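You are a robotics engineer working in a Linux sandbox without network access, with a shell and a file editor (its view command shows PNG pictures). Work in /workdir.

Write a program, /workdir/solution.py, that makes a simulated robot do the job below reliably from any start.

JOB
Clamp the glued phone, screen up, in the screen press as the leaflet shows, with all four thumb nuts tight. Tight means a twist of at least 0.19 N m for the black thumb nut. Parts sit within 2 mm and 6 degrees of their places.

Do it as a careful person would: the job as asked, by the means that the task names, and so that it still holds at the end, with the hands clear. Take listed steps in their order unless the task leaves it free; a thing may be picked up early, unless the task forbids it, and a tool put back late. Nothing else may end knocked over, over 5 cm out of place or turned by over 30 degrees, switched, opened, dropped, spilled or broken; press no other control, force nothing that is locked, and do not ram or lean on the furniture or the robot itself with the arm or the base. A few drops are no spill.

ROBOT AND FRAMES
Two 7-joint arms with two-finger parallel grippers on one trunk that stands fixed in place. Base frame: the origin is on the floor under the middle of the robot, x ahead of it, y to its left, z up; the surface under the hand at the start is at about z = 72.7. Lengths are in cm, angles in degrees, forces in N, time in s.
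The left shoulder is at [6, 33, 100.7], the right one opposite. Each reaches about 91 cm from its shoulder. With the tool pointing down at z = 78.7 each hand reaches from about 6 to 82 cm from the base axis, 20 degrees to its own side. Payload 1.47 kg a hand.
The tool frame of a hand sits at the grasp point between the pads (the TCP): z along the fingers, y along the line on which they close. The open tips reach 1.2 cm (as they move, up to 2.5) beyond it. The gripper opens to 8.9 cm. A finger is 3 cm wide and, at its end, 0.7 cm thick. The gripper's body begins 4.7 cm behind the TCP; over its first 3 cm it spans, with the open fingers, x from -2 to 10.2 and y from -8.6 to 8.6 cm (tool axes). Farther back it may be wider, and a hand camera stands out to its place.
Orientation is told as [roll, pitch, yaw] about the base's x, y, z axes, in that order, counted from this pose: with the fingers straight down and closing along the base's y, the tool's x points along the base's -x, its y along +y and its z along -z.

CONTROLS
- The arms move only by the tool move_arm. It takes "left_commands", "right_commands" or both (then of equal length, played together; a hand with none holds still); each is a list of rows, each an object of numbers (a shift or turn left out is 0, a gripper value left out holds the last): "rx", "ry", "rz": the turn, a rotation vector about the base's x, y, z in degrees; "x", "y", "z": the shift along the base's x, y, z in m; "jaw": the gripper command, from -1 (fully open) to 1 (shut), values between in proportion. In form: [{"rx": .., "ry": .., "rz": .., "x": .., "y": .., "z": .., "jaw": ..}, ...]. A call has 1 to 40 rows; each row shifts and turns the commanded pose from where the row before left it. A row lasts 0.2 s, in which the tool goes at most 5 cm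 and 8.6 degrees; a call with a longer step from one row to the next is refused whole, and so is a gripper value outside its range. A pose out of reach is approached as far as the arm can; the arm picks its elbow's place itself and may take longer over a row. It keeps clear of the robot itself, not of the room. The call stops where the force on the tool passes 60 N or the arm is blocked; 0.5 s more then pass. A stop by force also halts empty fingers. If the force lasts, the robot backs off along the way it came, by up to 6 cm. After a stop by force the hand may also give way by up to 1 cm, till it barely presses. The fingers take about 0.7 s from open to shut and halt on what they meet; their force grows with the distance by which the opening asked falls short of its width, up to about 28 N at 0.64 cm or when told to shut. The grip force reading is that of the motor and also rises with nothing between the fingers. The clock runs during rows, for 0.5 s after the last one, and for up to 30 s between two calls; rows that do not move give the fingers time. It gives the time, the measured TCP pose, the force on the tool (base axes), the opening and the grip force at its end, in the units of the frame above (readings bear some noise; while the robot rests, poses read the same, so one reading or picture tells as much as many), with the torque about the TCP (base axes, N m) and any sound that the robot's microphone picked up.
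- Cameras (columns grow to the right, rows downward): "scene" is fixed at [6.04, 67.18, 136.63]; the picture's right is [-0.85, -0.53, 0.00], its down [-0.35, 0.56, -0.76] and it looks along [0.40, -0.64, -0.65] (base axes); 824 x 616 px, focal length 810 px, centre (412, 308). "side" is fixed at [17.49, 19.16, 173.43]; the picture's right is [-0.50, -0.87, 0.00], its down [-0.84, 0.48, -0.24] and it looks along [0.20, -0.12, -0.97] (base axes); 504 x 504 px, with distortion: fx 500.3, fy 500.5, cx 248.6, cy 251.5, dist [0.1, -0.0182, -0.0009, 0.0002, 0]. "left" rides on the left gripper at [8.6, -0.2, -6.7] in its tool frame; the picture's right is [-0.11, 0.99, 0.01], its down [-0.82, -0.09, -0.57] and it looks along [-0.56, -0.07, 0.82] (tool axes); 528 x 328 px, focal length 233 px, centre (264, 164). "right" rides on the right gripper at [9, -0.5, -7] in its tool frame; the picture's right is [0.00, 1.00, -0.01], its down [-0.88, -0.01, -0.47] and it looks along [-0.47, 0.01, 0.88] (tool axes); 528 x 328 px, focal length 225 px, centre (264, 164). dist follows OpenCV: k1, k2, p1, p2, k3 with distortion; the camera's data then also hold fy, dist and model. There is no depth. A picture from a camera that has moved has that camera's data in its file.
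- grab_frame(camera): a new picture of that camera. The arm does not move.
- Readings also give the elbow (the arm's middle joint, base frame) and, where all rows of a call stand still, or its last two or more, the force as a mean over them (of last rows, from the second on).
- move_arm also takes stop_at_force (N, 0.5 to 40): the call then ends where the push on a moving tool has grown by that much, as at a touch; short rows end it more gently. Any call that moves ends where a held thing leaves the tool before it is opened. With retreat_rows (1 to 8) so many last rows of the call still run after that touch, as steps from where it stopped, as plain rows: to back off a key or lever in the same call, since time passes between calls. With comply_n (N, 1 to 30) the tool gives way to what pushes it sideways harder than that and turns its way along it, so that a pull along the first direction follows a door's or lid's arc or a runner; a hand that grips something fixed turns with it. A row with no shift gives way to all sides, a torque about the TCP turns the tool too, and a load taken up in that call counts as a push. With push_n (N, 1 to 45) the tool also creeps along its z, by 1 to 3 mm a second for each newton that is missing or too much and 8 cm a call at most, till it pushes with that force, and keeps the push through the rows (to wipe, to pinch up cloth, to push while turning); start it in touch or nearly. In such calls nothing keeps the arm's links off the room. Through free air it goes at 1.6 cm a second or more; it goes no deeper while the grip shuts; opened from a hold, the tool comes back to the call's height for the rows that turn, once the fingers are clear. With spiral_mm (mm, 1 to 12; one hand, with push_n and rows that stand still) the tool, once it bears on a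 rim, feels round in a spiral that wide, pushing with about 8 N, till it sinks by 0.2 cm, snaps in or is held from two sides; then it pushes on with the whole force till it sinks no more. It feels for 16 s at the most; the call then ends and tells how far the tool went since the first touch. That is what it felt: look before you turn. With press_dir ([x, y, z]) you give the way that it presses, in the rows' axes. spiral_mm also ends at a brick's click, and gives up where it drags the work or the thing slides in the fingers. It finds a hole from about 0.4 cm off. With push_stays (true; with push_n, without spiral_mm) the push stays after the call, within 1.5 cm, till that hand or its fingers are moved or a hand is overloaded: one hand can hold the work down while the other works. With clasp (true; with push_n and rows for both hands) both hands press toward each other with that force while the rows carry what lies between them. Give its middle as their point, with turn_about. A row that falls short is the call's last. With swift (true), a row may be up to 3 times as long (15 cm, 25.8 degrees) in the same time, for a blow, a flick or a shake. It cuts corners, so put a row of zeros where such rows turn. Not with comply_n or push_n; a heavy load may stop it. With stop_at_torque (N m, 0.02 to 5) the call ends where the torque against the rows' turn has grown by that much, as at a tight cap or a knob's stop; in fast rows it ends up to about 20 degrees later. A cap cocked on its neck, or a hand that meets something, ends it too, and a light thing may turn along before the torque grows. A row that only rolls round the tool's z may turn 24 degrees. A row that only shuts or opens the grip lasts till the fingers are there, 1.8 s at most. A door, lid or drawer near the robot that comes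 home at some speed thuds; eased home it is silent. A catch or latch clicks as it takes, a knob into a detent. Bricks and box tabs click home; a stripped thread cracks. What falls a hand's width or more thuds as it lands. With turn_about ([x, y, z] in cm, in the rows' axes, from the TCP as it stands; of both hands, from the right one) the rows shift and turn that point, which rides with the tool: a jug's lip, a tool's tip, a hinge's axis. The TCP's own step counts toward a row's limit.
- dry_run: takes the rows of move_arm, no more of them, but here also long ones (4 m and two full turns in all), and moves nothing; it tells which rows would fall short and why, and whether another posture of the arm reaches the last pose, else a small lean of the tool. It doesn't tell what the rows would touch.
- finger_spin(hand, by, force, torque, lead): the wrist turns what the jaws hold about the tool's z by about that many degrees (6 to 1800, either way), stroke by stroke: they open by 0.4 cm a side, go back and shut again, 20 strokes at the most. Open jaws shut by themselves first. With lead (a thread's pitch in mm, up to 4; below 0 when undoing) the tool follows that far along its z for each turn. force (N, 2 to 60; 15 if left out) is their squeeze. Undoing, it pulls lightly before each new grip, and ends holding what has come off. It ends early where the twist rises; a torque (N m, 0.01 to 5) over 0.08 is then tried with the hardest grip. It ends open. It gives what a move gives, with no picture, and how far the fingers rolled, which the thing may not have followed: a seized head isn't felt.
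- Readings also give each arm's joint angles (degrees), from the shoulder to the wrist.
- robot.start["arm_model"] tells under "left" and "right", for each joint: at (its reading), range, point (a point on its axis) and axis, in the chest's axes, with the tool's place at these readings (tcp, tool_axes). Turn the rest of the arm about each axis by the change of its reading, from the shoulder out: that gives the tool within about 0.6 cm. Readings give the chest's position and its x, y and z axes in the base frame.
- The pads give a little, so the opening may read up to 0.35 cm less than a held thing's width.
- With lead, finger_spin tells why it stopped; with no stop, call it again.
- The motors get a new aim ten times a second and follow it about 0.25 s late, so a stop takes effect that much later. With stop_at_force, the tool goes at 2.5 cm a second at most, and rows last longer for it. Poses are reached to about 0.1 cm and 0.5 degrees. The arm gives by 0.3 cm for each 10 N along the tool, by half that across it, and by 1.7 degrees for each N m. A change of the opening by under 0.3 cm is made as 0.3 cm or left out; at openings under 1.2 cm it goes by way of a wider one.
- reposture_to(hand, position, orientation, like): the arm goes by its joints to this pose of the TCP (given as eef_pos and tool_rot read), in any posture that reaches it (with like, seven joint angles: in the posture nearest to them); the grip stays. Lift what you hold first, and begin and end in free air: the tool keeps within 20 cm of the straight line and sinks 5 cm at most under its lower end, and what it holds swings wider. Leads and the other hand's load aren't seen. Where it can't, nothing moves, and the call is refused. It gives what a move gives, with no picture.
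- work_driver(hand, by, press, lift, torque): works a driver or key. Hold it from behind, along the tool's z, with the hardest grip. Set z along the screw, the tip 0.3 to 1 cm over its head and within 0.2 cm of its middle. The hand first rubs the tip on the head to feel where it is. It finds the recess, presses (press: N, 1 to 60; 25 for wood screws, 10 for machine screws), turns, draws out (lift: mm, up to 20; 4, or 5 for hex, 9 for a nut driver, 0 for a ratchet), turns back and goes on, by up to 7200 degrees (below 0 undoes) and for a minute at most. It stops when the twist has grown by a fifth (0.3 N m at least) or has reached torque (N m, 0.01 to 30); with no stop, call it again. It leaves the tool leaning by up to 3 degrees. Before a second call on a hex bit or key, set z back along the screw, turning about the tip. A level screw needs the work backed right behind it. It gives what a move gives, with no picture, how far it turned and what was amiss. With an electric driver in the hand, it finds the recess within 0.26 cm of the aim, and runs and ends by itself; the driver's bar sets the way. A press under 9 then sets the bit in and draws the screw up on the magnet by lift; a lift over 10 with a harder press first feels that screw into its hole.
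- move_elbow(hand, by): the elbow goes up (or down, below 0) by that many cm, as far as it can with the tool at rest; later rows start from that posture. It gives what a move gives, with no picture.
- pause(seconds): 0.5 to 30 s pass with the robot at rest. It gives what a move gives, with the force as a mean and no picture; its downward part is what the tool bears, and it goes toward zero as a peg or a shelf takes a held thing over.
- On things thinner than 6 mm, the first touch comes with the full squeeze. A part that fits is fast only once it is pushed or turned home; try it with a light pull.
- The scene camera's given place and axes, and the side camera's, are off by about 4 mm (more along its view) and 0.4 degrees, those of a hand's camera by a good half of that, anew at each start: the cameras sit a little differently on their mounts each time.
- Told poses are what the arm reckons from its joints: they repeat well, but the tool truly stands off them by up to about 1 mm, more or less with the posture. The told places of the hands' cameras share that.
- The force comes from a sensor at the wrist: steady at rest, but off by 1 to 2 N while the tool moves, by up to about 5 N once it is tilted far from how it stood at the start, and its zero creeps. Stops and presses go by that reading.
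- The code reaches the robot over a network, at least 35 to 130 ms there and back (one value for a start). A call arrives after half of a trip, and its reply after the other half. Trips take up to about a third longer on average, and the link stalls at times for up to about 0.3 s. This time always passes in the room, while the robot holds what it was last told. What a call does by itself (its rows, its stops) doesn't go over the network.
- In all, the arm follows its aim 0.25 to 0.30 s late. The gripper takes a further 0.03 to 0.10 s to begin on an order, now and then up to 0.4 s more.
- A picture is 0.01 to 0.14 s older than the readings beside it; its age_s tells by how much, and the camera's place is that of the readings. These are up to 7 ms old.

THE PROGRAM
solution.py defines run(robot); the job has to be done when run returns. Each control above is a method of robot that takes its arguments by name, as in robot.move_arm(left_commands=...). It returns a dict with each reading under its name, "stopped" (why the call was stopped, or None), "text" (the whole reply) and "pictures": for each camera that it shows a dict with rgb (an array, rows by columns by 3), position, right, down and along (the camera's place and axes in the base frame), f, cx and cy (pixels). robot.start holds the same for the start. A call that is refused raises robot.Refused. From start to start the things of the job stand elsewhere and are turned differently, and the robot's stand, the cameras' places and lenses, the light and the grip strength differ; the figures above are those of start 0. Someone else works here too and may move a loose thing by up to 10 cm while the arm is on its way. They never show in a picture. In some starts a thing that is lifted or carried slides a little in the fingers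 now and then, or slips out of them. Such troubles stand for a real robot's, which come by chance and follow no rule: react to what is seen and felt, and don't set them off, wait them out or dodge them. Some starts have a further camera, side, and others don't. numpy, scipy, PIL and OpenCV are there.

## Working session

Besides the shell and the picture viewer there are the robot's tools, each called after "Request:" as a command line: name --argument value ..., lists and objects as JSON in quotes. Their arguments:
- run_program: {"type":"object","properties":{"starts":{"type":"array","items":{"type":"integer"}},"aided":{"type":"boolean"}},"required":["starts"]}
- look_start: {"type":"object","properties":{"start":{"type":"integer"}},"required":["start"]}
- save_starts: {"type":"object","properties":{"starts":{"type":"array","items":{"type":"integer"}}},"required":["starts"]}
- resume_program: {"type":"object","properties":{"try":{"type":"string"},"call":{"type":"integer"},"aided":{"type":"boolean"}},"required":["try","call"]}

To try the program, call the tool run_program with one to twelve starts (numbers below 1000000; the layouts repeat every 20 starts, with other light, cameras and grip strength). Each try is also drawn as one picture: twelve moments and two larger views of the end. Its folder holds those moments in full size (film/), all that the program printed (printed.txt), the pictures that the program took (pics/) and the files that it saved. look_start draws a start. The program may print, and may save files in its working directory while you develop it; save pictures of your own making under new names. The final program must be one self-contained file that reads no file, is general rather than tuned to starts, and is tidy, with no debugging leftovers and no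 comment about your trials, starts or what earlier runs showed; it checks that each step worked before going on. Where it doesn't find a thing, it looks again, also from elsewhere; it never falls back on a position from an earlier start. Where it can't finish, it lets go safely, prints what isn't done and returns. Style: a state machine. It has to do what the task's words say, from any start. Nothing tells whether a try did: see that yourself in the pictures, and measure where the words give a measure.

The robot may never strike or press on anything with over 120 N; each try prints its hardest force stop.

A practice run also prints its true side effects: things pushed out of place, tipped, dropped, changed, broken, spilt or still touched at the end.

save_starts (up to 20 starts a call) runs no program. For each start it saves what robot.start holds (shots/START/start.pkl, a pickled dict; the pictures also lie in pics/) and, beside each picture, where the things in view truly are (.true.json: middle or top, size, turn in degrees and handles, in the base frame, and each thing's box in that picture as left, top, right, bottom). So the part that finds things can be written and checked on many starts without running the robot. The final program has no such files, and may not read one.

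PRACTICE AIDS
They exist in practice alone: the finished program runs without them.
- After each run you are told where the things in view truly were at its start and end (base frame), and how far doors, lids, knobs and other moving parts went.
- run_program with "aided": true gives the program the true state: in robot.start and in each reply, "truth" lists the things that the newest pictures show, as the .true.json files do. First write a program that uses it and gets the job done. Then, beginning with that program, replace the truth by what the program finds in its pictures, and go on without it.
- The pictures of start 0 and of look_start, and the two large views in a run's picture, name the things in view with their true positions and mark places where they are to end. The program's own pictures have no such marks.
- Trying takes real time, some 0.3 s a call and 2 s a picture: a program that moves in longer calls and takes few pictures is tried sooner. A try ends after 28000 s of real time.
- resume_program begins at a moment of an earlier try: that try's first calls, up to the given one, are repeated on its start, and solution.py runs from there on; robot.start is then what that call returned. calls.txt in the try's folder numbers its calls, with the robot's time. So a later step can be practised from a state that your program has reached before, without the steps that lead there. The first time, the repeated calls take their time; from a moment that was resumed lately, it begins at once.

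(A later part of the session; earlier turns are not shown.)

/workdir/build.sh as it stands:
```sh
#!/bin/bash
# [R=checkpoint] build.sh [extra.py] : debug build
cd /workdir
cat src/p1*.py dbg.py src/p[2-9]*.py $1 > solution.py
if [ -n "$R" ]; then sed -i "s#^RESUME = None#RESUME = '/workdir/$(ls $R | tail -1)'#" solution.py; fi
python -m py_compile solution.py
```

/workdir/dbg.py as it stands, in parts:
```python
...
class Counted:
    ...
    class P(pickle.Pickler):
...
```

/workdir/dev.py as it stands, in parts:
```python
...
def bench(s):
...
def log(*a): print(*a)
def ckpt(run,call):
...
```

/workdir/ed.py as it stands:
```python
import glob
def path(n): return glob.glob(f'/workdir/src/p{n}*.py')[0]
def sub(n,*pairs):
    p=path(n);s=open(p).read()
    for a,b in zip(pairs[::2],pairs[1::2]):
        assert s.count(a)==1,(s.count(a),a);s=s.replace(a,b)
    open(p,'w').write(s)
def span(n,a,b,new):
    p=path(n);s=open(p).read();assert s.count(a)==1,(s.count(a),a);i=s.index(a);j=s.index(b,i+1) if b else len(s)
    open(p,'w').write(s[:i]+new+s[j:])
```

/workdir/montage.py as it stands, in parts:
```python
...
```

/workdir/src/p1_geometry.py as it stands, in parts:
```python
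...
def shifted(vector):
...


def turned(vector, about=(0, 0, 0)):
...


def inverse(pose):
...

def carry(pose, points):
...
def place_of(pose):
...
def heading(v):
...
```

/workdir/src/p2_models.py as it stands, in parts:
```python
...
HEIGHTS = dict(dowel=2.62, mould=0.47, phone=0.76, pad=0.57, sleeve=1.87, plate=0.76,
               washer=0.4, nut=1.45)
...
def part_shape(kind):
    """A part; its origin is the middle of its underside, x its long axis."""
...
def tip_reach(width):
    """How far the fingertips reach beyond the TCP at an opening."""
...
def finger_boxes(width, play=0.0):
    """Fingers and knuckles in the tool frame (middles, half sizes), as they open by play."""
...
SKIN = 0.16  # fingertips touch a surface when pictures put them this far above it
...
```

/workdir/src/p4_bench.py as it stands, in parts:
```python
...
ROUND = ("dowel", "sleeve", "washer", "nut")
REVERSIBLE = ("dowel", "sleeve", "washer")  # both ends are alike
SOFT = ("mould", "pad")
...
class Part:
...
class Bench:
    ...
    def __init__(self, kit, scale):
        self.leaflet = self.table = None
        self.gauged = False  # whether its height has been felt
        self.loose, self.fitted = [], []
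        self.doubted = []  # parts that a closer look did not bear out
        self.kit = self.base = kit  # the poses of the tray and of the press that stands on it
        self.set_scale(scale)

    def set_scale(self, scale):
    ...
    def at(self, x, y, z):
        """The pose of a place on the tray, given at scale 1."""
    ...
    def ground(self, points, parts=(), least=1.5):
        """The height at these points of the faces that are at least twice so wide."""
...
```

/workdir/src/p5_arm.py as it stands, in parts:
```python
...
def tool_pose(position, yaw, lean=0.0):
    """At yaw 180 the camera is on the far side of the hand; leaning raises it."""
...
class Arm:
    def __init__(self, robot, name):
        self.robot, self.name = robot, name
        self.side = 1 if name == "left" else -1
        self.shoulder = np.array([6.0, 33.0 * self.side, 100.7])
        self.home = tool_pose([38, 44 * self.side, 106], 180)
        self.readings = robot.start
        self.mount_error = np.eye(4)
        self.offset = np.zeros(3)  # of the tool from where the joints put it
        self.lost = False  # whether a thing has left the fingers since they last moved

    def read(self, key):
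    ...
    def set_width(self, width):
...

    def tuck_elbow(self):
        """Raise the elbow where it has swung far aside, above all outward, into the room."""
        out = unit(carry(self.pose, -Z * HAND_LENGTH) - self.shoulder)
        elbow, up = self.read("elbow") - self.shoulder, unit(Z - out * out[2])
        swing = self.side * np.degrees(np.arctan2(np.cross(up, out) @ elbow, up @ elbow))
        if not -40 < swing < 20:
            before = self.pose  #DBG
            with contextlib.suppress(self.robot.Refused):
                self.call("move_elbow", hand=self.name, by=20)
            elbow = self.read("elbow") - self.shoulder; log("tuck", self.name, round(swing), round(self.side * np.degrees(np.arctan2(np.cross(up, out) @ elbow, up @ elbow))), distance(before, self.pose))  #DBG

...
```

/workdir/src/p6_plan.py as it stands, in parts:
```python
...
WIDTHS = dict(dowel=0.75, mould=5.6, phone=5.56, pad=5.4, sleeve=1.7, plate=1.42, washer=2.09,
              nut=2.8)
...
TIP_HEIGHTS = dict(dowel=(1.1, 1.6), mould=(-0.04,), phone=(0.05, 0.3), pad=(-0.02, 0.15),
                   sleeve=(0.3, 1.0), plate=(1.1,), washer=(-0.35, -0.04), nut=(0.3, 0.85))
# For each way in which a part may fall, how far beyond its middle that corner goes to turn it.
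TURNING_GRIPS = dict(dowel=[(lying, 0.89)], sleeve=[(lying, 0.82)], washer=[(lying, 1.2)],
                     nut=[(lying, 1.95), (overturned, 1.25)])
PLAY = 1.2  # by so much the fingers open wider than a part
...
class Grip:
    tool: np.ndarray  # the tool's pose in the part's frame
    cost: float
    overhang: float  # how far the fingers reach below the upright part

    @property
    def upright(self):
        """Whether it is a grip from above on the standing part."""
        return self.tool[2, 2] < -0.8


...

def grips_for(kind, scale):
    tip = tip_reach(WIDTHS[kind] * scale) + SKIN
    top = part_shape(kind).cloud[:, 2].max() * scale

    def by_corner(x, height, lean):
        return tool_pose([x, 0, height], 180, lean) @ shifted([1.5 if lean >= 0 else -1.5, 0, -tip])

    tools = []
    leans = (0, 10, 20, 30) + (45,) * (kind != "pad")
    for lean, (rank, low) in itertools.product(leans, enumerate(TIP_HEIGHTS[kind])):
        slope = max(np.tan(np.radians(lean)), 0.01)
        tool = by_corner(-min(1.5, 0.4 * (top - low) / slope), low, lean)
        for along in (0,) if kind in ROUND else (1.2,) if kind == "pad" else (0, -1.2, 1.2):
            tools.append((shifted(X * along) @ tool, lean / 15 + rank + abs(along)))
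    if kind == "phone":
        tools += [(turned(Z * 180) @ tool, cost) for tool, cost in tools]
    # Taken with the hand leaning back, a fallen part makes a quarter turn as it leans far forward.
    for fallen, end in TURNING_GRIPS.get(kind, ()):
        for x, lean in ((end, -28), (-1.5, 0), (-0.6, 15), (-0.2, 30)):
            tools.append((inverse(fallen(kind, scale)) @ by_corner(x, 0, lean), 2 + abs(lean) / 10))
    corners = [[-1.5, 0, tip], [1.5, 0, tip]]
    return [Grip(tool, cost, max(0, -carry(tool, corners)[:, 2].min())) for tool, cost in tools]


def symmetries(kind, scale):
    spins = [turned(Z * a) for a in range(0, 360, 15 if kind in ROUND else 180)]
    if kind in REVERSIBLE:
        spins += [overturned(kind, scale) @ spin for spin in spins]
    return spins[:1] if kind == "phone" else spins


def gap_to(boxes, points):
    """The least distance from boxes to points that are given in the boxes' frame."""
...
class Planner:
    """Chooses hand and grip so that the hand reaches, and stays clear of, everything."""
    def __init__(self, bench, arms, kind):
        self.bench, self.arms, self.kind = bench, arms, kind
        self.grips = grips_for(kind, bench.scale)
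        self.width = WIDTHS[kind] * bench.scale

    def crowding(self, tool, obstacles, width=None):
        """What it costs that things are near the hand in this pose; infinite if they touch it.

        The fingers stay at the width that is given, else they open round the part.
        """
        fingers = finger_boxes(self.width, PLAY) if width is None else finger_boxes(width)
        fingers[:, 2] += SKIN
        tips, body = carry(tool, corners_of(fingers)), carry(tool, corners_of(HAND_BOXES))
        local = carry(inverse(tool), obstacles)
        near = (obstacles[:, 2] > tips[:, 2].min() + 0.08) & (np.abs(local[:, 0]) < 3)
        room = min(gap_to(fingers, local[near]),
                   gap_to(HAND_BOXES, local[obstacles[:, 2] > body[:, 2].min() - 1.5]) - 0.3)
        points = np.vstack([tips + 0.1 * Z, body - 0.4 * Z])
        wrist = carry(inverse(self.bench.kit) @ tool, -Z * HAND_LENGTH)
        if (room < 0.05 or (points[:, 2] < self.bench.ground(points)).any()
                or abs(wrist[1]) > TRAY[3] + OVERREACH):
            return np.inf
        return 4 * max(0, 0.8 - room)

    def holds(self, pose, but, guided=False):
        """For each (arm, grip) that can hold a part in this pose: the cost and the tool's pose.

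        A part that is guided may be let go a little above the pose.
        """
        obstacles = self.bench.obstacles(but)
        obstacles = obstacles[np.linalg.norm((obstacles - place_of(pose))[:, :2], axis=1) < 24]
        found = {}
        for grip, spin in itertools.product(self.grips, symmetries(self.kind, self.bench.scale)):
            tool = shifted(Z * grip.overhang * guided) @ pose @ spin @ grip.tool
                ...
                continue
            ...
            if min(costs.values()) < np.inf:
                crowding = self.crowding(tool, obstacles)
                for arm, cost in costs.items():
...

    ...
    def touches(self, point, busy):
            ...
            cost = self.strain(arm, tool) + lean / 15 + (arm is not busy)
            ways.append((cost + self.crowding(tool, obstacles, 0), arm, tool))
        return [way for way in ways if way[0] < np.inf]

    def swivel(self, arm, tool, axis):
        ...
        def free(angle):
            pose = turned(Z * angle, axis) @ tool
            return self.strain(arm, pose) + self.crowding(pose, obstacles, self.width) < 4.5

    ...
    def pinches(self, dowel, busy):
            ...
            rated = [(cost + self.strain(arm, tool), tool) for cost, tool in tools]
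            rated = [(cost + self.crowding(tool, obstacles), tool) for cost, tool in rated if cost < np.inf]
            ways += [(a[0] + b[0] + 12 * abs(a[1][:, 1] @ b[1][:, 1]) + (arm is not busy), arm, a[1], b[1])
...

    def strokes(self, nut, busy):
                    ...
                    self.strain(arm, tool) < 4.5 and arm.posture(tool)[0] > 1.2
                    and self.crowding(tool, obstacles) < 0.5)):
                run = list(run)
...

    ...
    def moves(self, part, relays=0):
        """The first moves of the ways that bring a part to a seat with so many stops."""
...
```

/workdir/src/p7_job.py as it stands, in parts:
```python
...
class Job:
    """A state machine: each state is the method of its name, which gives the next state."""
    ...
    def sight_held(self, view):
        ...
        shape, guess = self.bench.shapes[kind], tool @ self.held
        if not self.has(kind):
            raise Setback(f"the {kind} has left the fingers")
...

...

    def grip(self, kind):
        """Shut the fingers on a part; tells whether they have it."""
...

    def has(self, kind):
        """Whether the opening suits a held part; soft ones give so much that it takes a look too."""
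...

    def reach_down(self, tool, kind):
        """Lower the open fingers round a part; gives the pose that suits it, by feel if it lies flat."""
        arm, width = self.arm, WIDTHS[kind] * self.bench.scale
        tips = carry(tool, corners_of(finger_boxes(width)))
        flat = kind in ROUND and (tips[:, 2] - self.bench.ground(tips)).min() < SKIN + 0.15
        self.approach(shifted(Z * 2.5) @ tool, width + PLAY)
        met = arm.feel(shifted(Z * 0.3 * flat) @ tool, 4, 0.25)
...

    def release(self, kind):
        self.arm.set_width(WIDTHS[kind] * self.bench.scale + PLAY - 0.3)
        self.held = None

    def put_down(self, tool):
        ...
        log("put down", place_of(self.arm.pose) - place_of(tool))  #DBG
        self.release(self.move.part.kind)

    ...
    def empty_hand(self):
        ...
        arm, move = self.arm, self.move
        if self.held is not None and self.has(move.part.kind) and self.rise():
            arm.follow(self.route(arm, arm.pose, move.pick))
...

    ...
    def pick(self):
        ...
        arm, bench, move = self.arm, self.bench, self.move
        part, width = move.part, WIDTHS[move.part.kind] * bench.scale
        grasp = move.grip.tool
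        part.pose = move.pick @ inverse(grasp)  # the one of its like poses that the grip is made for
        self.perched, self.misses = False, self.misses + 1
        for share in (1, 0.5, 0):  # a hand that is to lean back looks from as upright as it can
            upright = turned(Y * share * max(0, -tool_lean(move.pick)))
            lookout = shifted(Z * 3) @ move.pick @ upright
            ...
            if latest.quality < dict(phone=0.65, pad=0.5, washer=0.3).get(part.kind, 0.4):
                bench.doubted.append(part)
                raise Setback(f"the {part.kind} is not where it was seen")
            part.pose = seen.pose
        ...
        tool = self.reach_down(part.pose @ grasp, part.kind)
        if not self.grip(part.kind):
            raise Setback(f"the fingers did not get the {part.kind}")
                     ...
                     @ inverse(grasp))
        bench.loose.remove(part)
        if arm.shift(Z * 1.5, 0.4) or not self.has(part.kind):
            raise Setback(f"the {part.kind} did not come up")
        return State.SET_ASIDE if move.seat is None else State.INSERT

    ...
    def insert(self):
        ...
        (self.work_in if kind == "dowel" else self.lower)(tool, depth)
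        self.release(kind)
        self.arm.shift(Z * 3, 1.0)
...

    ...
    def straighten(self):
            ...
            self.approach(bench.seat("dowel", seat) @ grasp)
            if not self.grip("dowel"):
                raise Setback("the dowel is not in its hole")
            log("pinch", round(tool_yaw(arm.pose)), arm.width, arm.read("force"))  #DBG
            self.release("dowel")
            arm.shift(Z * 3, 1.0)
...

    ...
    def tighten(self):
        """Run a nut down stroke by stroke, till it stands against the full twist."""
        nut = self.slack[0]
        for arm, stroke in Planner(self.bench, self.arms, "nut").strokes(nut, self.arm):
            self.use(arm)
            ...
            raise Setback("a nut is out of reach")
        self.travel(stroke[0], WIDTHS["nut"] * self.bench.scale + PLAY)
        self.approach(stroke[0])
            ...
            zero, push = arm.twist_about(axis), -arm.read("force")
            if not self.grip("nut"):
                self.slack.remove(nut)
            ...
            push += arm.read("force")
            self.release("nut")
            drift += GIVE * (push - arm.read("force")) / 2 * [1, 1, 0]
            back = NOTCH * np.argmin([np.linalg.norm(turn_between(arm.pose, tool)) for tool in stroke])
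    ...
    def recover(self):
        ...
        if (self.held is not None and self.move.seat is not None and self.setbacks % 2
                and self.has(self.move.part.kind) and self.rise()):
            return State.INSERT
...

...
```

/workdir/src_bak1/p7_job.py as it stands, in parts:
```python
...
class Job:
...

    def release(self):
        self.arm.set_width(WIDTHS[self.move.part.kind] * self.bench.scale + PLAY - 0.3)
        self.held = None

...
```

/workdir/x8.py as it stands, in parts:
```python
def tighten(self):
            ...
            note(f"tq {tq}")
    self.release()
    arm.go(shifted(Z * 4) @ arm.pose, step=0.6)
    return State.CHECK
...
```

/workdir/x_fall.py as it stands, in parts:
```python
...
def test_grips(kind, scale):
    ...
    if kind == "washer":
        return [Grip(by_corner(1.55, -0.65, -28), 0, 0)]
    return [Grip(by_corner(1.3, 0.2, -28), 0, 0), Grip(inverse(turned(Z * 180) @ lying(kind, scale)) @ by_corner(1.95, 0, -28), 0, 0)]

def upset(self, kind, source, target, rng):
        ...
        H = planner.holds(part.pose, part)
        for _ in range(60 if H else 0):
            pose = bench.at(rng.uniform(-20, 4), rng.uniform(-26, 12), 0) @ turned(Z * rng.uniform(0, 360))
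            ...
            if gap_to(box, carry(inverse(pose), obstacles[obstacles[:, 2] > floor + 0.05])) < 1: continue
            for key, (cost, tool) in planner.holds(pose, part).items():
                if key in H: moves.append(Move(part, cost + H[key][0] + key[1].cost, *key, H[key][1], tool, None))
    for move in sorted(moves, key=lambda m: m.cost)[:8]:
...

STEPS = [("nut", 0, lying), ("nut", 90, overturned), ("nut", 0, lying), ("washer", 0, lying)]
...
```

```bash
cd /workdir && python - <<'E'
from ed import *
sub(7,'''                bench.doubted.append(part)
''','','''        self.perched, self.misses = False, self.misses + 1
''','''        self.perched, self.misses = False, self.misses + 1
        bench.doubted.append(part)
''','''        bench.loose.remove(part)
        if arm.shift''','''        bench.loose.remove(part)
        bench.doubted.remove(part)
        if arm.shift''')
sub(4,"# parts that a closer look did not bear out","# parts that the hand went for and did not get")
E
cat > t48.py <<'E'
# feasibility of fallen parts at random places
from dev import *
import multiprocessing as mp
def one(a):
    r,kind,how,seed=a
    f=[l for l in open(f'runs/{r}/log.txt') if f'MOVE {kind}' in l][1];job=ckpt(r,int(f[1:].split(']')[0]));B=job.bench;B.set_scale(B.scale)
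    rng=np.random.default_rng(seed);part=[p for p in B.loose if p.kind==kind][0]
    obstacles, cloud = B.obstacles(part), B.shapes[kind].cloud
    box = np.r_[B.shapes[kind].middle, np.ptp(cloud, axis=0) / 2][None]
    while 1:
        x,y=(rng.uniform(-15,8),rng.uniform(-30,8)) if seed%2 else (rng.uniform(-11,11),rng.uniform(-9,9))
        pose=B.at(x,y,0)@turned(Z*rng.uniform(0,360));pose[2,3]=floor=B.ground(place_of(pose)[None],B.fitted)[0]
        pose=pose@globals()[how](kind,B.scale)
        if gap_to(box,carry(inverse(pose),obstacles[obstacles[:,2]>floor+.05]))>.05:break
    part.pose=pose;P=Planner(B,job.arms,kind);H=len(P.holds(pose,part))
    for k in range(3):
        M=P.moves(part,k) if H else []
        if M:break
    else:k=None
    return a,round(x,1),round(y,1),round(heading(pose[:3,2])),H,k
upright=lambda k,s:np.eye(4)
if __name__=='__main__':
    cv2.setNumThreads(1)
    K=[('nut','overturned'),('nut','lying'),('washer','lying'),('nut','upright'),('washer','upright'),('sleeve','lying'),('dowel','lying')]
    J=[(f'041_start{s}',k,h,s*10+i) for s in (121,128,130,132,133,134,136) for k,h in K for i in range(4)]
    R=mp.Pool(2).map(one,J,1)
    for k,h in K:
        Q=[x for x in R if x[0][1:3]==(k,h)];print(k,h,[sum(x[-1]==n for x in Q) for n in (0,1,2,None)],[(x[0][0][-3:],)+x[1:5] for x in Q if x[-1] is None])
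E
time timeout 570 python t48.py
```

```text
nut overturned [0, 20, 2, 6] [('128', 4.8, -0.7, 151, 0), ('132', -1.4, -2.4, 173, 2), ('132', -14.3, -6.5, 31, 8), ('132', -0.2, 5.3, -96, 8), ('132', 0.8, 4.4, -94, 8), ('134', -0.9, 6.2, -5, 0)]
nut lying [7, 8, 0, 13] [('121', -3.9, -3.1, -163, 0), ('121', -10.6, 6.2, -165, 0), ('121', 2.2, -2.3, 0, 0), ('128', 10.6, -2.7, -44, 0), ('128', -4.9, -10.6, -166, 0), ('128', 5.2, 8.6, -113, 0), ('132', -14.3, -6.5, 121, 0), ('133', 1.1, -3.6, 46, 0), ('134', 10.8, 3.4, -168, 0), ('134', -12.2, -7.7, -66, 0), ('136', -5.5, -8.9, -50, 0), ('136', -4.5, -12.1, -150, 0), ('136', -4.4, -8.2, 174, 0)]
washer lying [16, 0, 0, 12] [('121', -3.9, -3.1, -163, 0), ('121', -4.3, 3.8, 39, 0), ('121', 2.2, -2.3, 0, 0), ('128', 10.0, 4.3, -83, 0), ('128', 4.2, 4.3, -104, 0), ('128', 5.2, 8.6, -113, 0), ('128', -2.0, -2.1, 9, 0), ('130', 9.2, -7.3, -29, 0), ('133', -15.0, -8.6, -165, 0), ('134', 10.8, 3.4, -168, 0), ('136', -10.1, 3.2, 51, 0), ('136', 3.4, -7.7, 178, 0)]
nut upright [27, 0, 0, 1] [('134', -0.9, 6.2, 0, 0)]
washer upright [23, 0, 0, 5] [('121', -4.6, 6.2, 0, 0), ('132', 5.5, 6.3, 0, 0), ('134', -0.9, 6.2, 0, 0), ('136', 7.5, 2.7, 0, 0), ('136', 3.4, -7.7, 0, 0)]
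sleeve lying [13, 2, 0, 13] [('121', -10.6, 6.2, -165, 0), ('121', -4.6, 6.2, 86, 0), ('128', 10.0, 4.3, -83, 0), ('128', 5.2, 8.6, -113, 0), ('130', 1.5, 4.3, 91, 0), ('130', -8.7, -7.9, -140, 0), ('132', 6.3, -7.7, 53, 0), ('132', 5.5, 6.3, 153, 0), ('132', -0.2, 5.3, -6, 0), ('132', 0.8, 4.4, -4, 0), ('133', -15.0, -8.6, -165, 0), ('134', 10.8, 3.4, -168, 0), ('136', 3.4, -7.7, 178, 0)]
dowel lying [0, 13, 3, 12] [('121', -4.3, 3.8, 39, 0), ('121', -4.7, 4.6, 83, 0), ('128', 10.0, 4.3, -83, 0), ('128', 4.2, 4.3, -104, 0), ('130', -8.7, -7.9, -140, 0), ('132', 5.5, 6.3, 153, 0), ('133', 9.9, 2.7, -106, 0), ('133', -5.6, -7.3, -4, 0), ('134', 10.8, 3.4, -168, 0), ('136', -10.1, 3.2, 51, 0), ('136', 3.4, -7.7, 178, 0), ('136', -13.3, -16.9, 134, 0)]
real	1m30.421s
user	2m56.803s
sys	0m0.190s
```

```bash
cd /workdir && cat > t49.py <<'E'
# which grips help for fallen parts at random places
from dev import *
import dev,multiprocessing as mp
def G(kind,scale,rest,width,spec):
    tip = tip_reach(width * scale) + SKIN
    def by_corner(x, height, lean):
        return tool_pose([x, 0, height], 180, lean) @ shifted([1.5 if lean >= 0 else -1.5, 0, -tip])
    return [Grip(inverse(rest)@turned(Z*a)@by_corner(*s),0,0) for s in spec for a in ((0,180) if kind=='nut' else (0,))]
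def one(a):
    r,kind,how,seed=a
    f=[l for l in open(f'runs/{r}/log.txt') if f'MOVE {kind}' in l][1];job=ckpt(r,int(f[1:].split(']')[0]));B=job.bench;B.set_scale(B.scale)
    rng=np.random.default_rng(seed);part=[p for p in B.loose if p.kind==kind][0]
    obstacles, cloud = B.obstacles(part), B.shapes[kind].cloud
    box = np.r_[B.shapes[kind].middle, np.ptp(cloud, axis=0) / 2][None]
    while 1:
        x,y=(rng.uniform(-15,8),rng.uniform(-30,8)) if seed%2 else (rng.uniform(-11,11),rng.uniform(-9,9))
        pose=B.at(x,y,0)@turned(Z*rng.uniform(0,360));pose[2,3]=floor=B.ground(place_of(pose)[None],B.fitted)[0]
        pose=pose@globals()[how](kind,B.scale)
        if gap_to(box,carry(inverse(pose),obstacles[obstacles[:,2]>floor+.05]))>.05:break
    part.pose=pose;P=Planner(B,job.arms,kind);out=[len(P.holds(pose,part))]
    rest=globals()[how](kind,B.scale);h=0.35*WIDTHS[kind] if how=='lying' else dict(nut=.5,washer=.1)[kind]
    base=[(-1.5,0,0),(-.6,0,15),(-.2,0,30)]
    high=[(x,h,l) for x,_,l in base]; edge=[(x,z,0) for x in (-.4,-2.6) for z in (0,h)]+[(-.2,z,45) for z in (0,h)]+[(.5,z,-15) for z in (0,h)]
    for spec in (base,base+high,base+high+edge):
        P.grips=G(kind,B.scale,rest,WIDTHS[kind],spec);out.append(out[0]+len(P.holds(pose,part)))
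    dev.PLAY=.6;out.append(out[0]+len(P.holds(pose,part)));dev.PLAY=1.2
    if how=='lying':
        P.grips=G(kind,B.scale,turned(Z*90)@rest,HEIGHTS[kind],base+high+edge);P.width=HEIGHTS[kind]*B.scale;out.append(out[-2]+len(P.holds(pose,part)))
    else: out.append(out[-2])
    return a,round(x,1),round(y,1),round(heading(pose[:3,2])),out
upright=lambda k,s:np.eye(4)
if __name__=='__main__':
    cv2.setNumThreads(1)
    K=[('nut','overturned'),('nut','lying'),('washer','lying'),('nut','upright'),('washer','upright'),('sleeve','lying'),('dowel','lying')]
    J=[(f'041_start{s}',k,h,s*10+i) for s in (121,128,130,132,133,134,136) for k,h in K for i in range(8)]
    R=mp.Pool(2).map(one,J,1)
    for k,h in K:
        Q=[x for x in R if x[0][1:3]==(k,h)];print(k,h,len(Q),(np.array([x[-1] for x in Q])==0).sum(0),[(x[0][0][-3:],)+x[1:4] for x in Q if x[-1][3]==0])
E
time timeout 570 python t49.py
```

```text
nut overturned 56 [5 5 3 1 1 1] [('134', -0.9, 6.2, -5)]
nut lying 56 [24 21 13 11 11  5] [('121', -3.9, -3.1, -163), ('121', 2.2, -2.3, 0), ('121', 10.2, 5.7, 140), ('121', 1.9, 7.9, -116), ('121', -3.4, -7.6, 67), ('128', 10.6, -2.7, -44), ('130', 1.8, -2.8, 160), ('134', -5.3, -8.5, 172), ('134', 6.3, 7.7, 50), ('136', -5.5, -8.9, -50), ('136', -4.4, -8.2, 174)]
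washer lying 56 [27 27 20 16 14  4] [('121', -4.3, 3.8, 39), ('121', 2.2, -2.3, 0), ('121', 10.2, 5.7, 140), ('121', -14.1, -15.2, 48), ('121', 1.9, 7.9, -116), ('128', 10.0, 4.3, -83), ('128', 4.2, 4.3, -104), ('128', -2.0, -2.1, 9), ('128', -8.1, -7.7, 12), ('130', 3.9, 3.0, 16), ('130', 1.8, -2.8, 160), ('134', -5.3, -8.5, 172), ('134', 8.8, -0.1, 155), ('136', -10.1, 3.2, 51), ('136', 3.4, -7.7, 178), ('136', -10.9, -10.0, 136)]
nut upright 56 [1 1 1 1 1 1] [('134', -0.9, 6.2, 0)]
washer upright 56 [15 15 15  9  9  9] [('121', -4.6, 6.2, 0), ('121', 2.7, -6.1, 0), ('128', 8.2, 0.3, 0), ('130', 7.9, 3.0, 0), ('132', 5.5, 6.3, 0), ('132', -6.1, -6.1, 0), ('134', -0.9, 6.2, 0), ('134', 8.8, -0.1, 0), ('136', 7.5, 2.7, 0)]
sleeve lying 56 [26 26 18 15 13  5] [('121', 10.2, 5.7, 140), ('121', -14.1, -15.2, 48), ('121', 1.9, 7.9, -116), ('121', 0.1, -4.4, -31), ('128', 10.0, 4.3, -83), ('128', 9.9, 1.8, 96), ('128', -8.1, -7.7, 12), ('130', -8.7, -7.9, -140), ('130', -5.4, -17.2, 101), ('130', 10.3, -5.2, 130), ('130', 2.1, 7.7, 179), ('132', 6.3, -7.7, 53), ('132', 0.8, 4.4, -4), ('134', -5.3, -8.5, 172), ('136', 3.4, -7.7, 178)]
dowel lying 56 [28 28 25 21 20  7] [('121', -4.3, 3.8, 39), ('121', -4.7, 4.6, 83), ('121', 10.2, 5.7, 140), ('121', -14.1, -15.2, 48), ('121', 1.9, 7.9, -116), ('128', 10.0, 4.3, -83), ('128', 4.2, 4.3, -104), ('128', -6.2, -4.1, 135), ('128', -8.1, -7.7, 12), ('128', -8.8, -24.2, 107), ('130', -8.7, -7.9, -140), ('132', -6.1, -6.1, 40), ('132', -13.7, -3.8, -146), ('133', 9.9, 2.7, -106), ('133', -5.6, -7.3, -4), ('133', 6.8, 3.2, 34), ('134', -13.1, -9.4, -37), ('136', -10.1, 3.2, 51), ('136', 3.4, -7.7, 178), ('136', -13.3, -16.9, 134), ('136', -12.2, -16.4, -113)]
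real	1m38.218s
user	3m11.851s
sys	0m0.281s
```

```bash
cd /workdir && cat > e47.py <<'E'
from ed import *
span(6,'def grips_for(','def symmetries(','''def grips_for(kind, scale):
    """All the grips on a kind of part: from above as it stands, and as it may have fallen."""

    def by_corner(frame, x, height, lean, cost, width=WIDTHS[kind]):
        tip = tip_reach(width * scale) + SKIN
        corners = np.array([[-1.5, 0, tip], [1.5, 0, tip]])
        tool = frame @ tool_pose([x, 0, height], 180, lean) @ shifted(-corners[int(lean < 0)])
        return Grip(tool, width * scale, cost, max(0, -carry(tool, corners)[:, 2].min()))

    top = part_shape(kind).cloud[:, 2].max() * scale
    leans = (0, 10, 20, 30) + (45,) * (kind != "pad")
    alongs = (0,) if kind in ROUND else (1.2,) if kind == "pad" else (0, -1.2, 1.2)
    yaws = (0, 180) if kind == "phone" else (0,)
    for yaw, lean, (rank, low), along in itertools.product(yaws, leans, enumerate(TIP_HEIGHTS[kind]), alongs):
        x = along - min(1.5, 0.4 * (top - low) / max(np.tan(np.radians(lean)), 0.01))
        yield by_corner(turned(Z * yaw), x, low, lean, lean / 15 + rank + abs(along))
    for fallen, beyond in FALLS.get(kind, ()):
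        # Taken with the hand leaning back, it makes a quarter turn as the hand leans far forward.
        floor = inverse(fallen(kind, scale))
        yield by_corner(floor, beyond, 0, -28, 4.8)
        middle = (WIDTHS if fallen is lying else HEIGHTS)[kind] * scale / 2
        yaws = (0,) if fallen is overturned else range(0, 180 if kind in REVERSIBLE else 360, 90)
        for yaw, high, (x, lean, cost) in itertools.product(yaws, (False, True), (
                (-1.5, 0, 2), (-0.6, 15, 3.5), (-0.2, 30, 5), (-0.5, 0, 5), (-2.5, 0, 5), (-0.2, 45, 7))):
            by_ends = yaw % 180 > 0
            yield by_corner(floor @ turned(Z * yaw), x, high * (middle - 0.12), lean,
                            cost + 3 * high + 2 * by_ends, (HEIGHTS if by_ends else WIDTHS)[kind])


''')
sub(6,'''TURNING_GRIPS = dict(dowel=[(lying, 0.89)], sleeve=[(lying, 0.82)], washer=[(lying, 1.2)],
                     nut=[(lying, 1.95), (overturned, 1.25)])''','''FALLS = dict(dowel=[(lying, 0.89)], washer=[(lying, 1.2), (overturned, 0.3)],
             sleeve=[(lying, 0.82)], nut=[(lying, 1.95), (overturned, 1.25)])''',
'''    cost: float
    overhang''','''    width: float
    cost: float
    overhang''','''        self.grips = grips_for(kind, bench.scale)
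''','''        self.grips = list(grips_for(kind, bench.scale))
''','''    def crowding(self, tool, obstacles, width=None):
        """What it costs that things are near the hand in this pose; infinite if they touch it.

        The fingers stay at the width that is given, else they open round the part.
        """
        fingers = finger_boxes(self.width, PLAY) if width is None else finger_boxes(width)
''','''    def crowding(self, tool, obstacles, width, play=PLAY):
        """What it costs that things are near the hand in this pose; infinite if they touch it."""
        fingers = finger_boxes(width, play)
''','crowding = self.crowding(tool, obstacles)','crowding = self.crowding(tool, obstacles, grip.width)',
'self.crowding(tool, obstacles, 0)','self.crowding(tool, obstacles, 0, 0)',
'self.crowding(pose, obstacles, self.width)','self.crowding(pose, obstacles, self.width, 0)',
'(cost + self.crowding(tool, obstacles), tool)','(cost + self.crowding(tool, obstacles, self.width), tool)',
'self.crowding(tool, obstacles) < 0.5','self.crowding(tool, obstacles, self.width) < 0.5')
sub(5,'''        self.lost = False  # whether''','''        self.gripped = (0, 0)  # the openings between which the fingers have their part
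        self.lost = False  # whether''','''    def tuck_elbow(self):''','''    def grip(self, width, soft=False):
        """Shut the fingers on a part; tells whether they have it."""
        self.gripped = max(width - (1.0 if soft else 0.4), 0.12), width + 0.25
        self.set_width(width - (0.6 if soft else 0.8))
        return self.holding

    @property
    def holding(self):
        """Whether the opening suits the part; soft ones give so much that it takes a look too."""
        return not self.lost and self.gripped[0] < self.width < self.gripped[1]

    def tuck_elbow(self):''')
span(7,'    def grip(self, kind):','    def reach_down(','')
sub(7,'if not self.has(kind):','if not self.arm.holding:',
'''        arm, width = self.arm, WIDTHS[kind] * self.bench.scale
''','''        arm, width = self.arm, self.move.grip.width
''','''    def release(self, kind):
        self.arm.set_width(WIDTHS[kind] * self.bench.scale + PLAY - 0.3)
''','''    def release(self):
        self.arm.set_width(self.arm.gripped[1] + 0.65)
''','self.release(self.move.part.kind)','self.release()','and self.has(move.part.kind) and','and arm.holding and',
'move.part, WIDTHS[move.part.kind] * bench.scale','move.part, move.grip.width',
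'if not self.grip(part.kind):','if not arm.grip(width, part.kind in SOFT):','or not self.has(part.kind):','or not arm.holding:',
'self.release(kind)','self.release()','self.grip("dowel")','arm.grip(WIDTHS["dowel"] * bench.scale)','self.release("dowel")','self.release()',
'self.grip("nut")','arm.grip(width)','''            self.release("nut")
''','''            self.release()
''','self.release("nut")','self.release()','''        nut = self.slack[0]
''','''        nut, width = self.slack[0], WIDTHS["nut"] * self.bench.scale
''','WIDTHS["nut"] * self.bench.scale + PLAY','width + PLAY','and self.has(self.move.part.kind) and','and self.arm.holding and')
E
python e47.py && ./build.sh && grep -n "self.has\|self.grip(" src/*.py; sed -i 's/for i in range(4)\]/for i in range(6)]/' t48.py; time timeout 570 python t48.py
```

```text
real	9m30.013s
user	0m0.611s
sys	0m0.094s
```

```bash
cd /workdir && pkill -f t48.py; cat > t50.py <<'E'
from t48 import *
for k,h in [('nut','overturned'),('nut','lying'),('washer','lying'),('nut','upright'),('washer','upright'),('sleeve','lying'),('dowel','lying')]:
    t=time.time();print(one(('041_start121',k,h,1211)),time.time()-t,flush=True)
E
timeout 300 python t50.py; top -bn1 | head -12
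```

```text
(('041_start121', 'nut', 'overturned', 1211), -0.8, -21.7, 143, 13, 1) 7.497025489807129
(('041_start121', 'nut', 'lying', 1211), -10.6, 6.2, -165, 39, 1) 7.418123960494995
(('041_start121', 'washer', 'lying', 1211), -4.3, 3.8, 39, 20, 1) 4.290382385253906
(('041_start121', 'nut', 'upright', 1211), -0.8, -21.7, 0, 11, 0) 0.6153275966644287
(('041_start121', 'washer', 'upright', 1211), -4.3, 3.8, 0, 36, 0) 1.111694574356079
(('041_start121', 'sleeve', 'lying', 1211), -10.6, 6.2, -165, 10, 1) 3.3450002670288086
(('041_start121', 'dowel', 'lying', 1211), -4.3, 3.8, 39, 24, 2) 4.924983501434326
top - 05:56:43 up 14:30,  0 users,  load average: 1.24, 1.77, 1.63
Tasks: 80 total, 1 running, 79 sleep, 0 d-sleep, 0 stopped, 0 zombie
%Cpu(s):  0.0 us,  0.0 sy,  0.0 ni, 97.6 id,  2.4 wa,  0.0 hi,  0.0 si,  0.0 st 
MiB Mem :   3984.7 total,   2714.7 free,    373.2 used,   1156.5 buff/cache     
MiB Swap:      0.0 total,      0.0 free,      0.0 used.   3611.5 avail Mem 

  PID USER      PR  NI    VIRT    RES    SHR S  %CPU  %MEM     TIME+ COMMAND
    1 root      10 -10   67224  14412  10124 S   0.0   0.4   3:40.94 process_a+
    2 root      20   0       0      0      0 S   0.0   0.0   0:00.01 kthreadd
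    3 root      20   0       0      0      0 S   0.0   0.0   0:00.00 pool_work+
    4 root       0 -20       0      0      0 I   0.0   0.0   0:00.00 kworker/R+
    5 root       0 -20       0      0      0 I   0.0   0.0   0:00.00 kworker/R+
```

```bash
cd /workdir && (nohup python t48.py > tmp/t48.txt 2>&1 &) ; python - <<'E'
s=open('x_fall.py').read()
s=s.replace("-28), 0, 0)","-28), WIDTHS[kind] * scale, 0, 0)")
s=s.replace("""            for key, (cost, tool) in planner.holds(pose, part).items():
""","""            there = planner.holds(pose, part)
            if len(STEPS) == 3 and not any(g in (planner.grips[1], planner.grips[3]) and c < 4 for (_, g), (c, _) in there.items()): continue
            for key, (cost, tool) in there.items():
""").replace("range(60 if H","range(200 if H")
open('x_fall.py','w').write(s)
E
cat > t47.py <<'E'
from dev import *
exec(open('x_fall.py').read())
S0=list(STEPS)
for r in sorted(glob.glob('runs/041_*')):
    r=r[5:];job=ckpt(r,69);B=job.bench;B.set_scale(B.scale);Job.use=lambda s,a:None;Arm.can_follow=lambda s,p:True
    STEPS[:]=S0;print(r)
    while STEPS:
        st=STEPS.pop(0)
        if upset(job,*st,np.random.default_rng(1)):
            B.loose.remove(job.move.part);B.loose.append(Part(st[0],job.move.goal))
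E
timeout 550 python t47.py | cut -c1-48 | paste - - - - - | sed 's/UPSET//g; s/\([0-9]\.[0-9]\)[0-9]*/\1/g; s/\[[^\t]*//g'
```

```text
041_start120	 nut 0 lying right 6.6 	 nut 90 overturned right 4.4 	 nut 0 lying right 3.8 	 none washer 0 0
041_start121	 nut 0 lying right 2.7 	 nut 90 overturned right 5.5 	 nut 0 lying right 2.1 	 washer 0 lying right 3.0 
041_start124	 nut 0 lying right 3.2 	 nut 90 overturned right 5.7 	 nut 0 lying right 3.6 	 washer 0 lying right 4.5 
041_start125	 nut 0 lying right 5.5 	 nut 90 overturned right 4.7 	 nut 0 lying left 3.7 	 none washer 0 0
041_start128	 none nut 0 0	 none nut 90 0	 nut 0 lying right 3.6 	 none washer 0 0
041_start130	 none nut 0 0	 none nut 90 0	 nut 0 lying left 4.2 	 none washer 0 0
041_start132	 nut 0 lying right 4.2 	 nut 90 overturned right 2.3	 nut 0 lying right 3.6 	 none washer 0 0
041_start133	 nut 0 lying right 6.4 	 nut 90 overturned left 6.0 	 nut 0 lying right 2.1 	 washer 0 lying right 4.3 
041_start134	 nut 0 lying left 3.6 	 nut 90 overturned left 5.0 	 nut 0 lying right 2.3 	 none washer 0 0
041_start136	 nut 0 lying right 11.4 	 nut 90 overturned left 4.8 	 nut 0 lying right 6.0 	 none washer 0 0
041_start138	 nut 0 lying right 6.1 	 nut 90 overturned right 6.1 	 nut 0 lying right 10.0 	 washer 0 lying right 4.8 
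041_start139	 nut 0 lying right 12.0 	 nut 90 overturned right 4.1 	 nut 0 lying right 3.5 	 none washer 0 0
```

```bash
cd /workdir && ./build.sh x_fall.py && sleep 200; cat tmp/t48.txt
```

```text
(no output)
```

Request:
run_program --starts '[121,124,133,132,134,138]'

```text
start 121: the program ran to its end; ended at 394 s after 192 calls; force stops 0; side effects: none; picture: runs/042_start121/film.png
truly, at the start (base frame, cm): brass dowel middle [52.6, -2.2, 75.9], turned 177.0 degrees; brass dowel middle [81.5, -1.7, 75.9], turned 37.0 degrees; blue mould middle [71.9, 8.3, 75.8], turned 93.0 degrees; glued phone middle [71.6, 17.1, 75.8], turned 82.0 degrees; foam pad middle [73.0, 25.0, 75.7], turned -95.0 degrees; clear pressure plate middle [71.8, -22.7, 76.9], turned -20.0 degrees; red stop sleeve middle [52.3, 17.2, 74.7], turned 146.0 degrees; white washer middle [60.7, -15.5, 75.6], turned 76.0 degrees; red stop sleeve middle [53.3, 21.1, 74.7], turned 20.0 degrees; white washer middle [60.1, -21.7, 75.6], turned -103.0 degrees; red stop sleeve middle [62.9, 16.2, 75.5], turned 178.0 degrees; white washer middle [59.6, -27.8, 75.6], turned -82.0 degrees; red stop sleeve middle [56.5, 29.2, 75.5], turned 133.0 degrees; white washer middle [59.2, -34.0, 75.6], turned 71.0 degrees; black thumb nut middle [56.3, -41.0, 74.5], turned 91.0 degrees; black thumb nut middle [52.0, -13.6, 75.3], turned -36.0 degrees
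truly, at the end (base frame, cm):

start 124: the program ran to its end; ended at 407 s after 195 calls; force stops 0; side effects: none; picture: runs/042_start124/film.png
truly, at the start (base frame, cm): brass dowel middle [49.6, 29.7, 74.4], turned -69.0 degrees; brass dowel middle [67.5, -29.1, 74.4], turned -76.0 degrees; blue mould middle [64.9, 12.8, 74.2], turned -87.0 degrees; glued phone middle [67.1, 21.8, 74.2], turned 110.0 degrees; foam pad middle [63.6, 31.3, 74.1], turned -83.0 degrees; clear pressure plate middle [72.5, -16.4, 75.3], turned 16.0 degrees; red stop sleeve middle [77.2, 12.2, 74.0], turned -143.0 degrees; white washer middle [60.1, -10.9, 74.0], turned 76.0 degrees; red stop sleeve middle [50.3, 1.0, 74.0], turned -168.0 degrees; white washer middle [60.8, -17.1, 74.0], turned -86.0 degrees; red stop sleeve middle [47.5, 5.0, 73.2], turned -125.0 degrees; white washer middle [61.6, -23.1, 74.0], turned -80.0 degrees; red stop sleeve middle [47.7, 12.9, 74.0], turned -60.0 degrees; white washer middle [62.4, -29.2, 74.0], turned 88.0 degrees; black thumb nut middle [51.1, -4.0, 73.8], turned 83.0 degrees; black thumb nut middle [54.4, -33.4, 73.8], turned 86.0 degrees
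truly, at the end (base frame, cm): brass dowel middle [49.6, 29.7, 74.4], turned -69.0 degrees; brass dowel middle [67.5, -29.1, 74.4], turned -76.0 degrees; blue mould middle [64.9, 12.8, 74.2], turned -87.0 degrees; glued phone middle [67.1, 21.8, 74.2], turned 110.0 degrees; foam pad middle [63.6, 31.3, 74.1], turned -83.0 degrees; clear pressure plate middle [72.5, -16.4, 75.3], turned 16.0 degrees; red stop sleeve middle [77.2, 12.2, 74.0], turned -143.0 degrees; white washer middle [46.8, -3.4, 73.3], turned -57.0 degrees; red stop sleeve middle [50.3, 1.0, 74.0], turned -168.0 degrees; white washer middle [60.8, -17.1, 74.0], turned -86.0 degrees; red stop sleeve middle [47.5, 5.0, 73.2], turned -125.0 degrees; white washer middle [61.6, -23.1, 74.0], turned -80.0 degrees; red stop sleeve middle [47.7, 12.9, 74.0], turned -60.0 degrees; white washer middle [62.4, -29.2, 74.0], turned 88.0 degrees; black thumb nut middle [48.3, -14.9, 73.6], turned -57.0 degrees; black thumb nut middle [54.4, -33.4, 73.8], turned 86.0 degrees

start 133: the program ran to its end; ended at 400 s after 189 calls; force stops 0; side effects: none; picture: runs/042_start133/film.png
truly, at the start (base frame, cm): brass dowel middle [38.6, -8.7, 75.6], turned -147.0 degrees; brass dowel middle [34.6, -41.7, 74.8], turned 166.0 degrees; blue mould middle [52.7, 3.6, 75.4], turned 77.0 degrees; glued phone middle [53.6, 12.9, 75.4], turned -113.0 degrees; foam pad middle [56.0, 22.5, 75.3], turned -98.0 degrees; clear pressure plate middle [49.4, -35.0, 76.1], turned 110.0 degrees; red stop sleeve middle [65.7, -7.4, 74.3], turned 74.0 degrees; white washer middle [41.5, -17.0, 75.2], turned -117.0 degrees; red stop sleeve middle [43.5, 23.4, 75.2], turned 73.0 degrees; white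 washer middle [40.7, -23.0, 75.2], turned 60.0 degrees; red stop sleeve middle [39.4, 16.2, 75.2], turned -155.0 degrees; white washer middle [39.9, -29.2, 75.2], turned 83.0 degrees; red stop sleeve middle [34.6, 9.4, 74.4], turned 126.0 degrees; white washer middle [38.9, -35.2, 75.2], turned -107.0 degrees; black thumb nut middle [51.2, -17.6, 75.0], turned 115.0 degrees; black thumb nut middle [29.8, -35.1, 75.0], turned -99.0 degrees
truly, at the end (base frame, cm): brass dowel middle [38.6, -8.7, 75.6], turned -147.0 degrees; brass dowel middle [34.6, -41.7, 74.8], turned 166.0 degrees; blue mould middle [52.7, 3.6, 75.4], turned 77.0 degrees; glued phone middle [53.6, 12.9, 75.4], turned -113.0 degrees; foam pad middle [56.0, 22.5, 75.3], turned -98.0 degrees; clear pressure plate middle [49.4, -35.0, 76.1], turned 110.0 degrees; red stop sleeve middle [65.7, -7.4, 74.3], turned 74.0 degrees; white washer middle [41.5, -17.0, 75.2], turned -117.0 degrees; red stop sleeve middle [43.5, 23.4, 75.2], turned 73.0 degrees; white washer middle [40.7, -23.0, 75.2], turned 60.0 degrees; red stop sleeve middle [39.4, 16.2, 75.2], turned -155.0 degrees; white washer middle [39.9, -29.2, 75.2], turned 83.0 degrees; red stop sleeve middle [34.6, 9.4, 74.4], turned 126.0 degrees; white washer middle [30.2, -10.6, 74.5], turned 28.0 degrees; black thumb nut middle [31.7, 1.1, 74.2], turned -16.0 degrees; black thumb nut middle [32.5, 5.7, 74.8], turned -95.0 degrees

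start 132: the program ran to its end; ended at 349 s after 167 calls; force stops 0; side effects: none; picture: runs/042_start132/film.png
truly, at the start (base frame, cm): brass dowel middle [72.7, -2.2, 74.0], turned 8.0 degrees; brass dowel middle [52.9, -43.3, 74.0], turned 132.0 degrees; blue mould middle [59.1, 7.3, 74.6], turned 109.0 degrees; glued phone middle [56.3, 14.8, 74.6], turned 99.0 degrees; foam pad middle [55.2, 22.6, 74.5], turned -79.0 degrees; clear pressure plate middle [70.9, -24.9, 75.5], turned -156.0 degrees; red stop sleeve middle [36.8, 14.6, 73.7], turned 151.0 degrees; white washer middle [54.6, -17.1, 74.4], turned 117.0 degrees; red stop sleeve middle [38.8, 4.8, 73.7], turned -44.0 degrees; white washer middle [55.6, -22.7, 74.4], turned -98.0 degrees; red stop sleeve middle [42.4, 27.1, 73.7], turned -106.0 degrees; white washer middle [56.7, -28.3, 74.4], turned 110.0 degrees; red stop sleeve middle [48.4, 4.0, 74.4], turned -153.0 degrees; white washer middle [57.8, -34.0, 74.4], turned 115.0 degrees; black thumb nut middle [54.3, -38.1, 74.2], turned -163.0 degrees; black thumb nut middle [45.9, -7.5, 74.2], turned 56.0 degrees
truly, at the end (base frame, cm): brass dowel middle [72.7, -2.2, 74.0], turned 8.0 degrees; brass dowel middle [52.9, -43.3, 74.0], turned 132.0 degrees; blue mould middle [59.1, 7.3, 74.6], turned 109.0 degrees; glued phone middle [56.3, 14.8, 74.6], turned 99.0 degrees; foam pad middle [55.2, 22.6, 74.5], turned -79.0 degrees; clear pressure plate middle [70.9, -24.9, 75.5], turned -156.0 degrees; red stop sleeve middle [36.8, 14.6, 73.7], turned 151.0 degrees; white washer middle [54.6, -17.1, 74.4], turned 117.0 degrees; red stop sleeve middle [38.8, 4.8, 73.7], turned -44.0 degrees; white washer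 middle [55.6, -22.7, 74.4], turned -98.0 degrees; red stop sleeve middle [42.4, 27.1, 73.7], turned -106.0 degrees; white washer middle [56.7, -28.3, 74.4], turned 110.0 degrees; red stop sleeve middle [48.4, 4.0, 74.4], turned -153.0 degrees; white washer middle [57.8, -34.0, 74.4], turned 115.0 degrees; black thumb nut middle [60.9, -29.9, 74.2], turned 56.0 degrees; black thumb nut middle [41.3, -5.9, 74.0], turned 115.0 degrees

start 134: the program ran to its end; ended at 333 s after 164 calls; force stops 0; side effects: none; picture: runs/042_start134/film.png
truly, at the start (base frame, cm): brass dowel middle [53.9, 25.7, 75.5], turned -18.0 degrees; brass dowel middle [52.0, 12.7, 75.5], turned -84.0 degrees; blue mould middle [68.0, 12.0, 75.4], turned 76.0 degrees; glued phone middle [72.0, 20.3, 75.4], turned -96.0 degrees; foam pad middle [71.9, 28.5, 75.3], turned -104.0 degrees; clear pressure plate middle [62.8, -19.7, 76.4], turned 55.0 degrees; red stop sleeve middle [47.3, 10.5, 74.4], turned -38.0 degrees; white washer middle [54.4, -7.6, 75.2], turned -108.0 degrees; red stop sleeve middle [60.8, 20.8, 75.2], turned 167.0 degrees; white washer middle [53.1, -13.4, 75.2], turned -89.0 degrees; red stop sleeve middle [56.9, 13.9, 75.2], turned 71.0 degrees; white washer middle [51.7, -18.9, 75.2], turned 56.0 degrees; red stop sleeve middle [57.7, 27.7, 75.2], turned -66.0 degrees; white washer middle [50.4, -24.6, 75.2], turned -108.0 degrees; black thumb nut middle [49.2, -10.5, 75.0], turned 46.0 degrees; black thumb nut middle [47.4, 4.7, 74.3], turned 134.0 degrees
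truly, at the end (base frame, cm): brass dowel middle [53.9, 25.7, 75.5], turned -18.0 degrees; brass dowel middle [52.0, 12.7, 75.5], turned -84.0 degrees; blue mould middle [68.0, 12.0, 75.4], turned 76.0 degrees; glued phone middle [72.0, 20.3, 75.4], turned -96.0 degrees; foam pad middle [71.9, 28.5, 75.3], turned -104.0 degrees; clear pressure plate middle [62.8, -19.7, 76.4], turned 55.0 degrees; red stop sleeve middle [47.3, 10.5, 74.4], turned -38.0 degrees; white washer middle [54.4, -7.6, 75.2], turned -108.0 degrees; red stop sleeve middle [60.8, 20.8, 75.2], turned 167.0 degrees; white washer middle [53.1, -13.4, 75.2], turned -89.0 degrees; red stop sleeve middle [56.9, 13.9, 75.2], turned 71.0 degrees; white washer middle [51.7, -18.9, 75.2], turned 56.0 degrees; red stop sleeve middle [57.7, 27.7, 75.2], turned -66.0 degrees; white washer middle [50.4, -24.6, 75.2], turned -108.0 degrees; black thumb nut middle [44.6, 0.8, 74.2], turned 165.0 degrees; black thumb nut middle [47.4, 4.7, 74.3], turned 134.0 degrees

start 138: the program ran to its end; ended at 440 s after 205 calls; force stops 0; side effects: none; picture: runs/042_start138/film.png
truly, at the start (base frame, cm): brass dowel middle [54.6, -22.8, 75.9], turned -17.0 degrees; brass dowel middle [36.1, 1.1, 75.9], turned -136.0 degrees; blue mould middle [48.9, 5.6, 75.7], turned 66.0 degrees; glued phone middle [51.5, 13.2, 75.7], turned -108.0 degrees; foam pad middle [52.5, 23.2, 75.6], turned -97.0 degrees; clear pressure plate middle [48.7, -37.8, 76.3], turned 148.0 degrees; red stop sleeve middle [55.5, -17.3, 75.5], turned -37.0 degrees; white washer middle [38.4, -17.3, 75.5], turned 96.0 degrees; red stop sleeve middle [30.8, 8.4, 74.7], turned 19.0 degrees; white washer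 middle [37.7, -23.4, 75.5], turned -113.0 degrees; red stop sleeve middle [59.9, 0.9, 75.5], turned 150.0 degrees; white washer middle [37.0, -29.5, 75.5], turned 106.0 degrees; red stop sleeve middle [41.7, 29.6, 74.7], turned -67.0 degrees; white washer middle [36.2, -35.7, 75.5], turned 78.0 degrees; black thumb nut middle [30.6, -26.7, 75.3], turned -87.0 degrees; black thumb nut middle [36.7, -40.4, 75.3], turned 3.0 degrees
truly, at the end (base frame, cm): brass dowel middle [54.6, -22.8, 75.9], turned -17.0 degrees; brass dowel middle [36.1, 1.1, 75.9], turned -136.0 degrees; blue mould middle [48.9, 5.6, 75.7], turned 66.0 degrees; glued phone middle [51.5, 13.2, 75.7], turned -108.0 degrees; foam pad middle [52.5, 23.2, 75.6], turned -97.0 degrees; clear pressure plate middle [48.7, -37.8, 76.3], turned 148.0 degrees; red stop sleeve middle [55.5, -17.3, 75.5], turned -37.0 degrees; white washer middle [33.7, 2.7, 75.6], turned 65.0 degrees; red stop sleeve middle [30.9, 8.6, 74.7], turned 18.0 degrees; white washer middle [37.7, -23.4, 75.5], turned -113.0 degrees; red stop sleeve middle [59.9, 0.9, 75.5], turned 150.0 degrees; white washer middle [37.0, -29.5, 75.5], turned 106.0 degrees; red stop sleeve middle [41.7, 29.6, 74.7], turned -67.0 degrees; white washer middle [36.2, -35.7, 75.5], turned 78.0 degrees; black thumb nut middle [30.6, -26.7, 75.3], turned -87.0 degrees; black thumb nut middle [28.8, 4.8, 75.1], turned 78.0 degrees
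pick: something is in the way of the fingers at the nut
```

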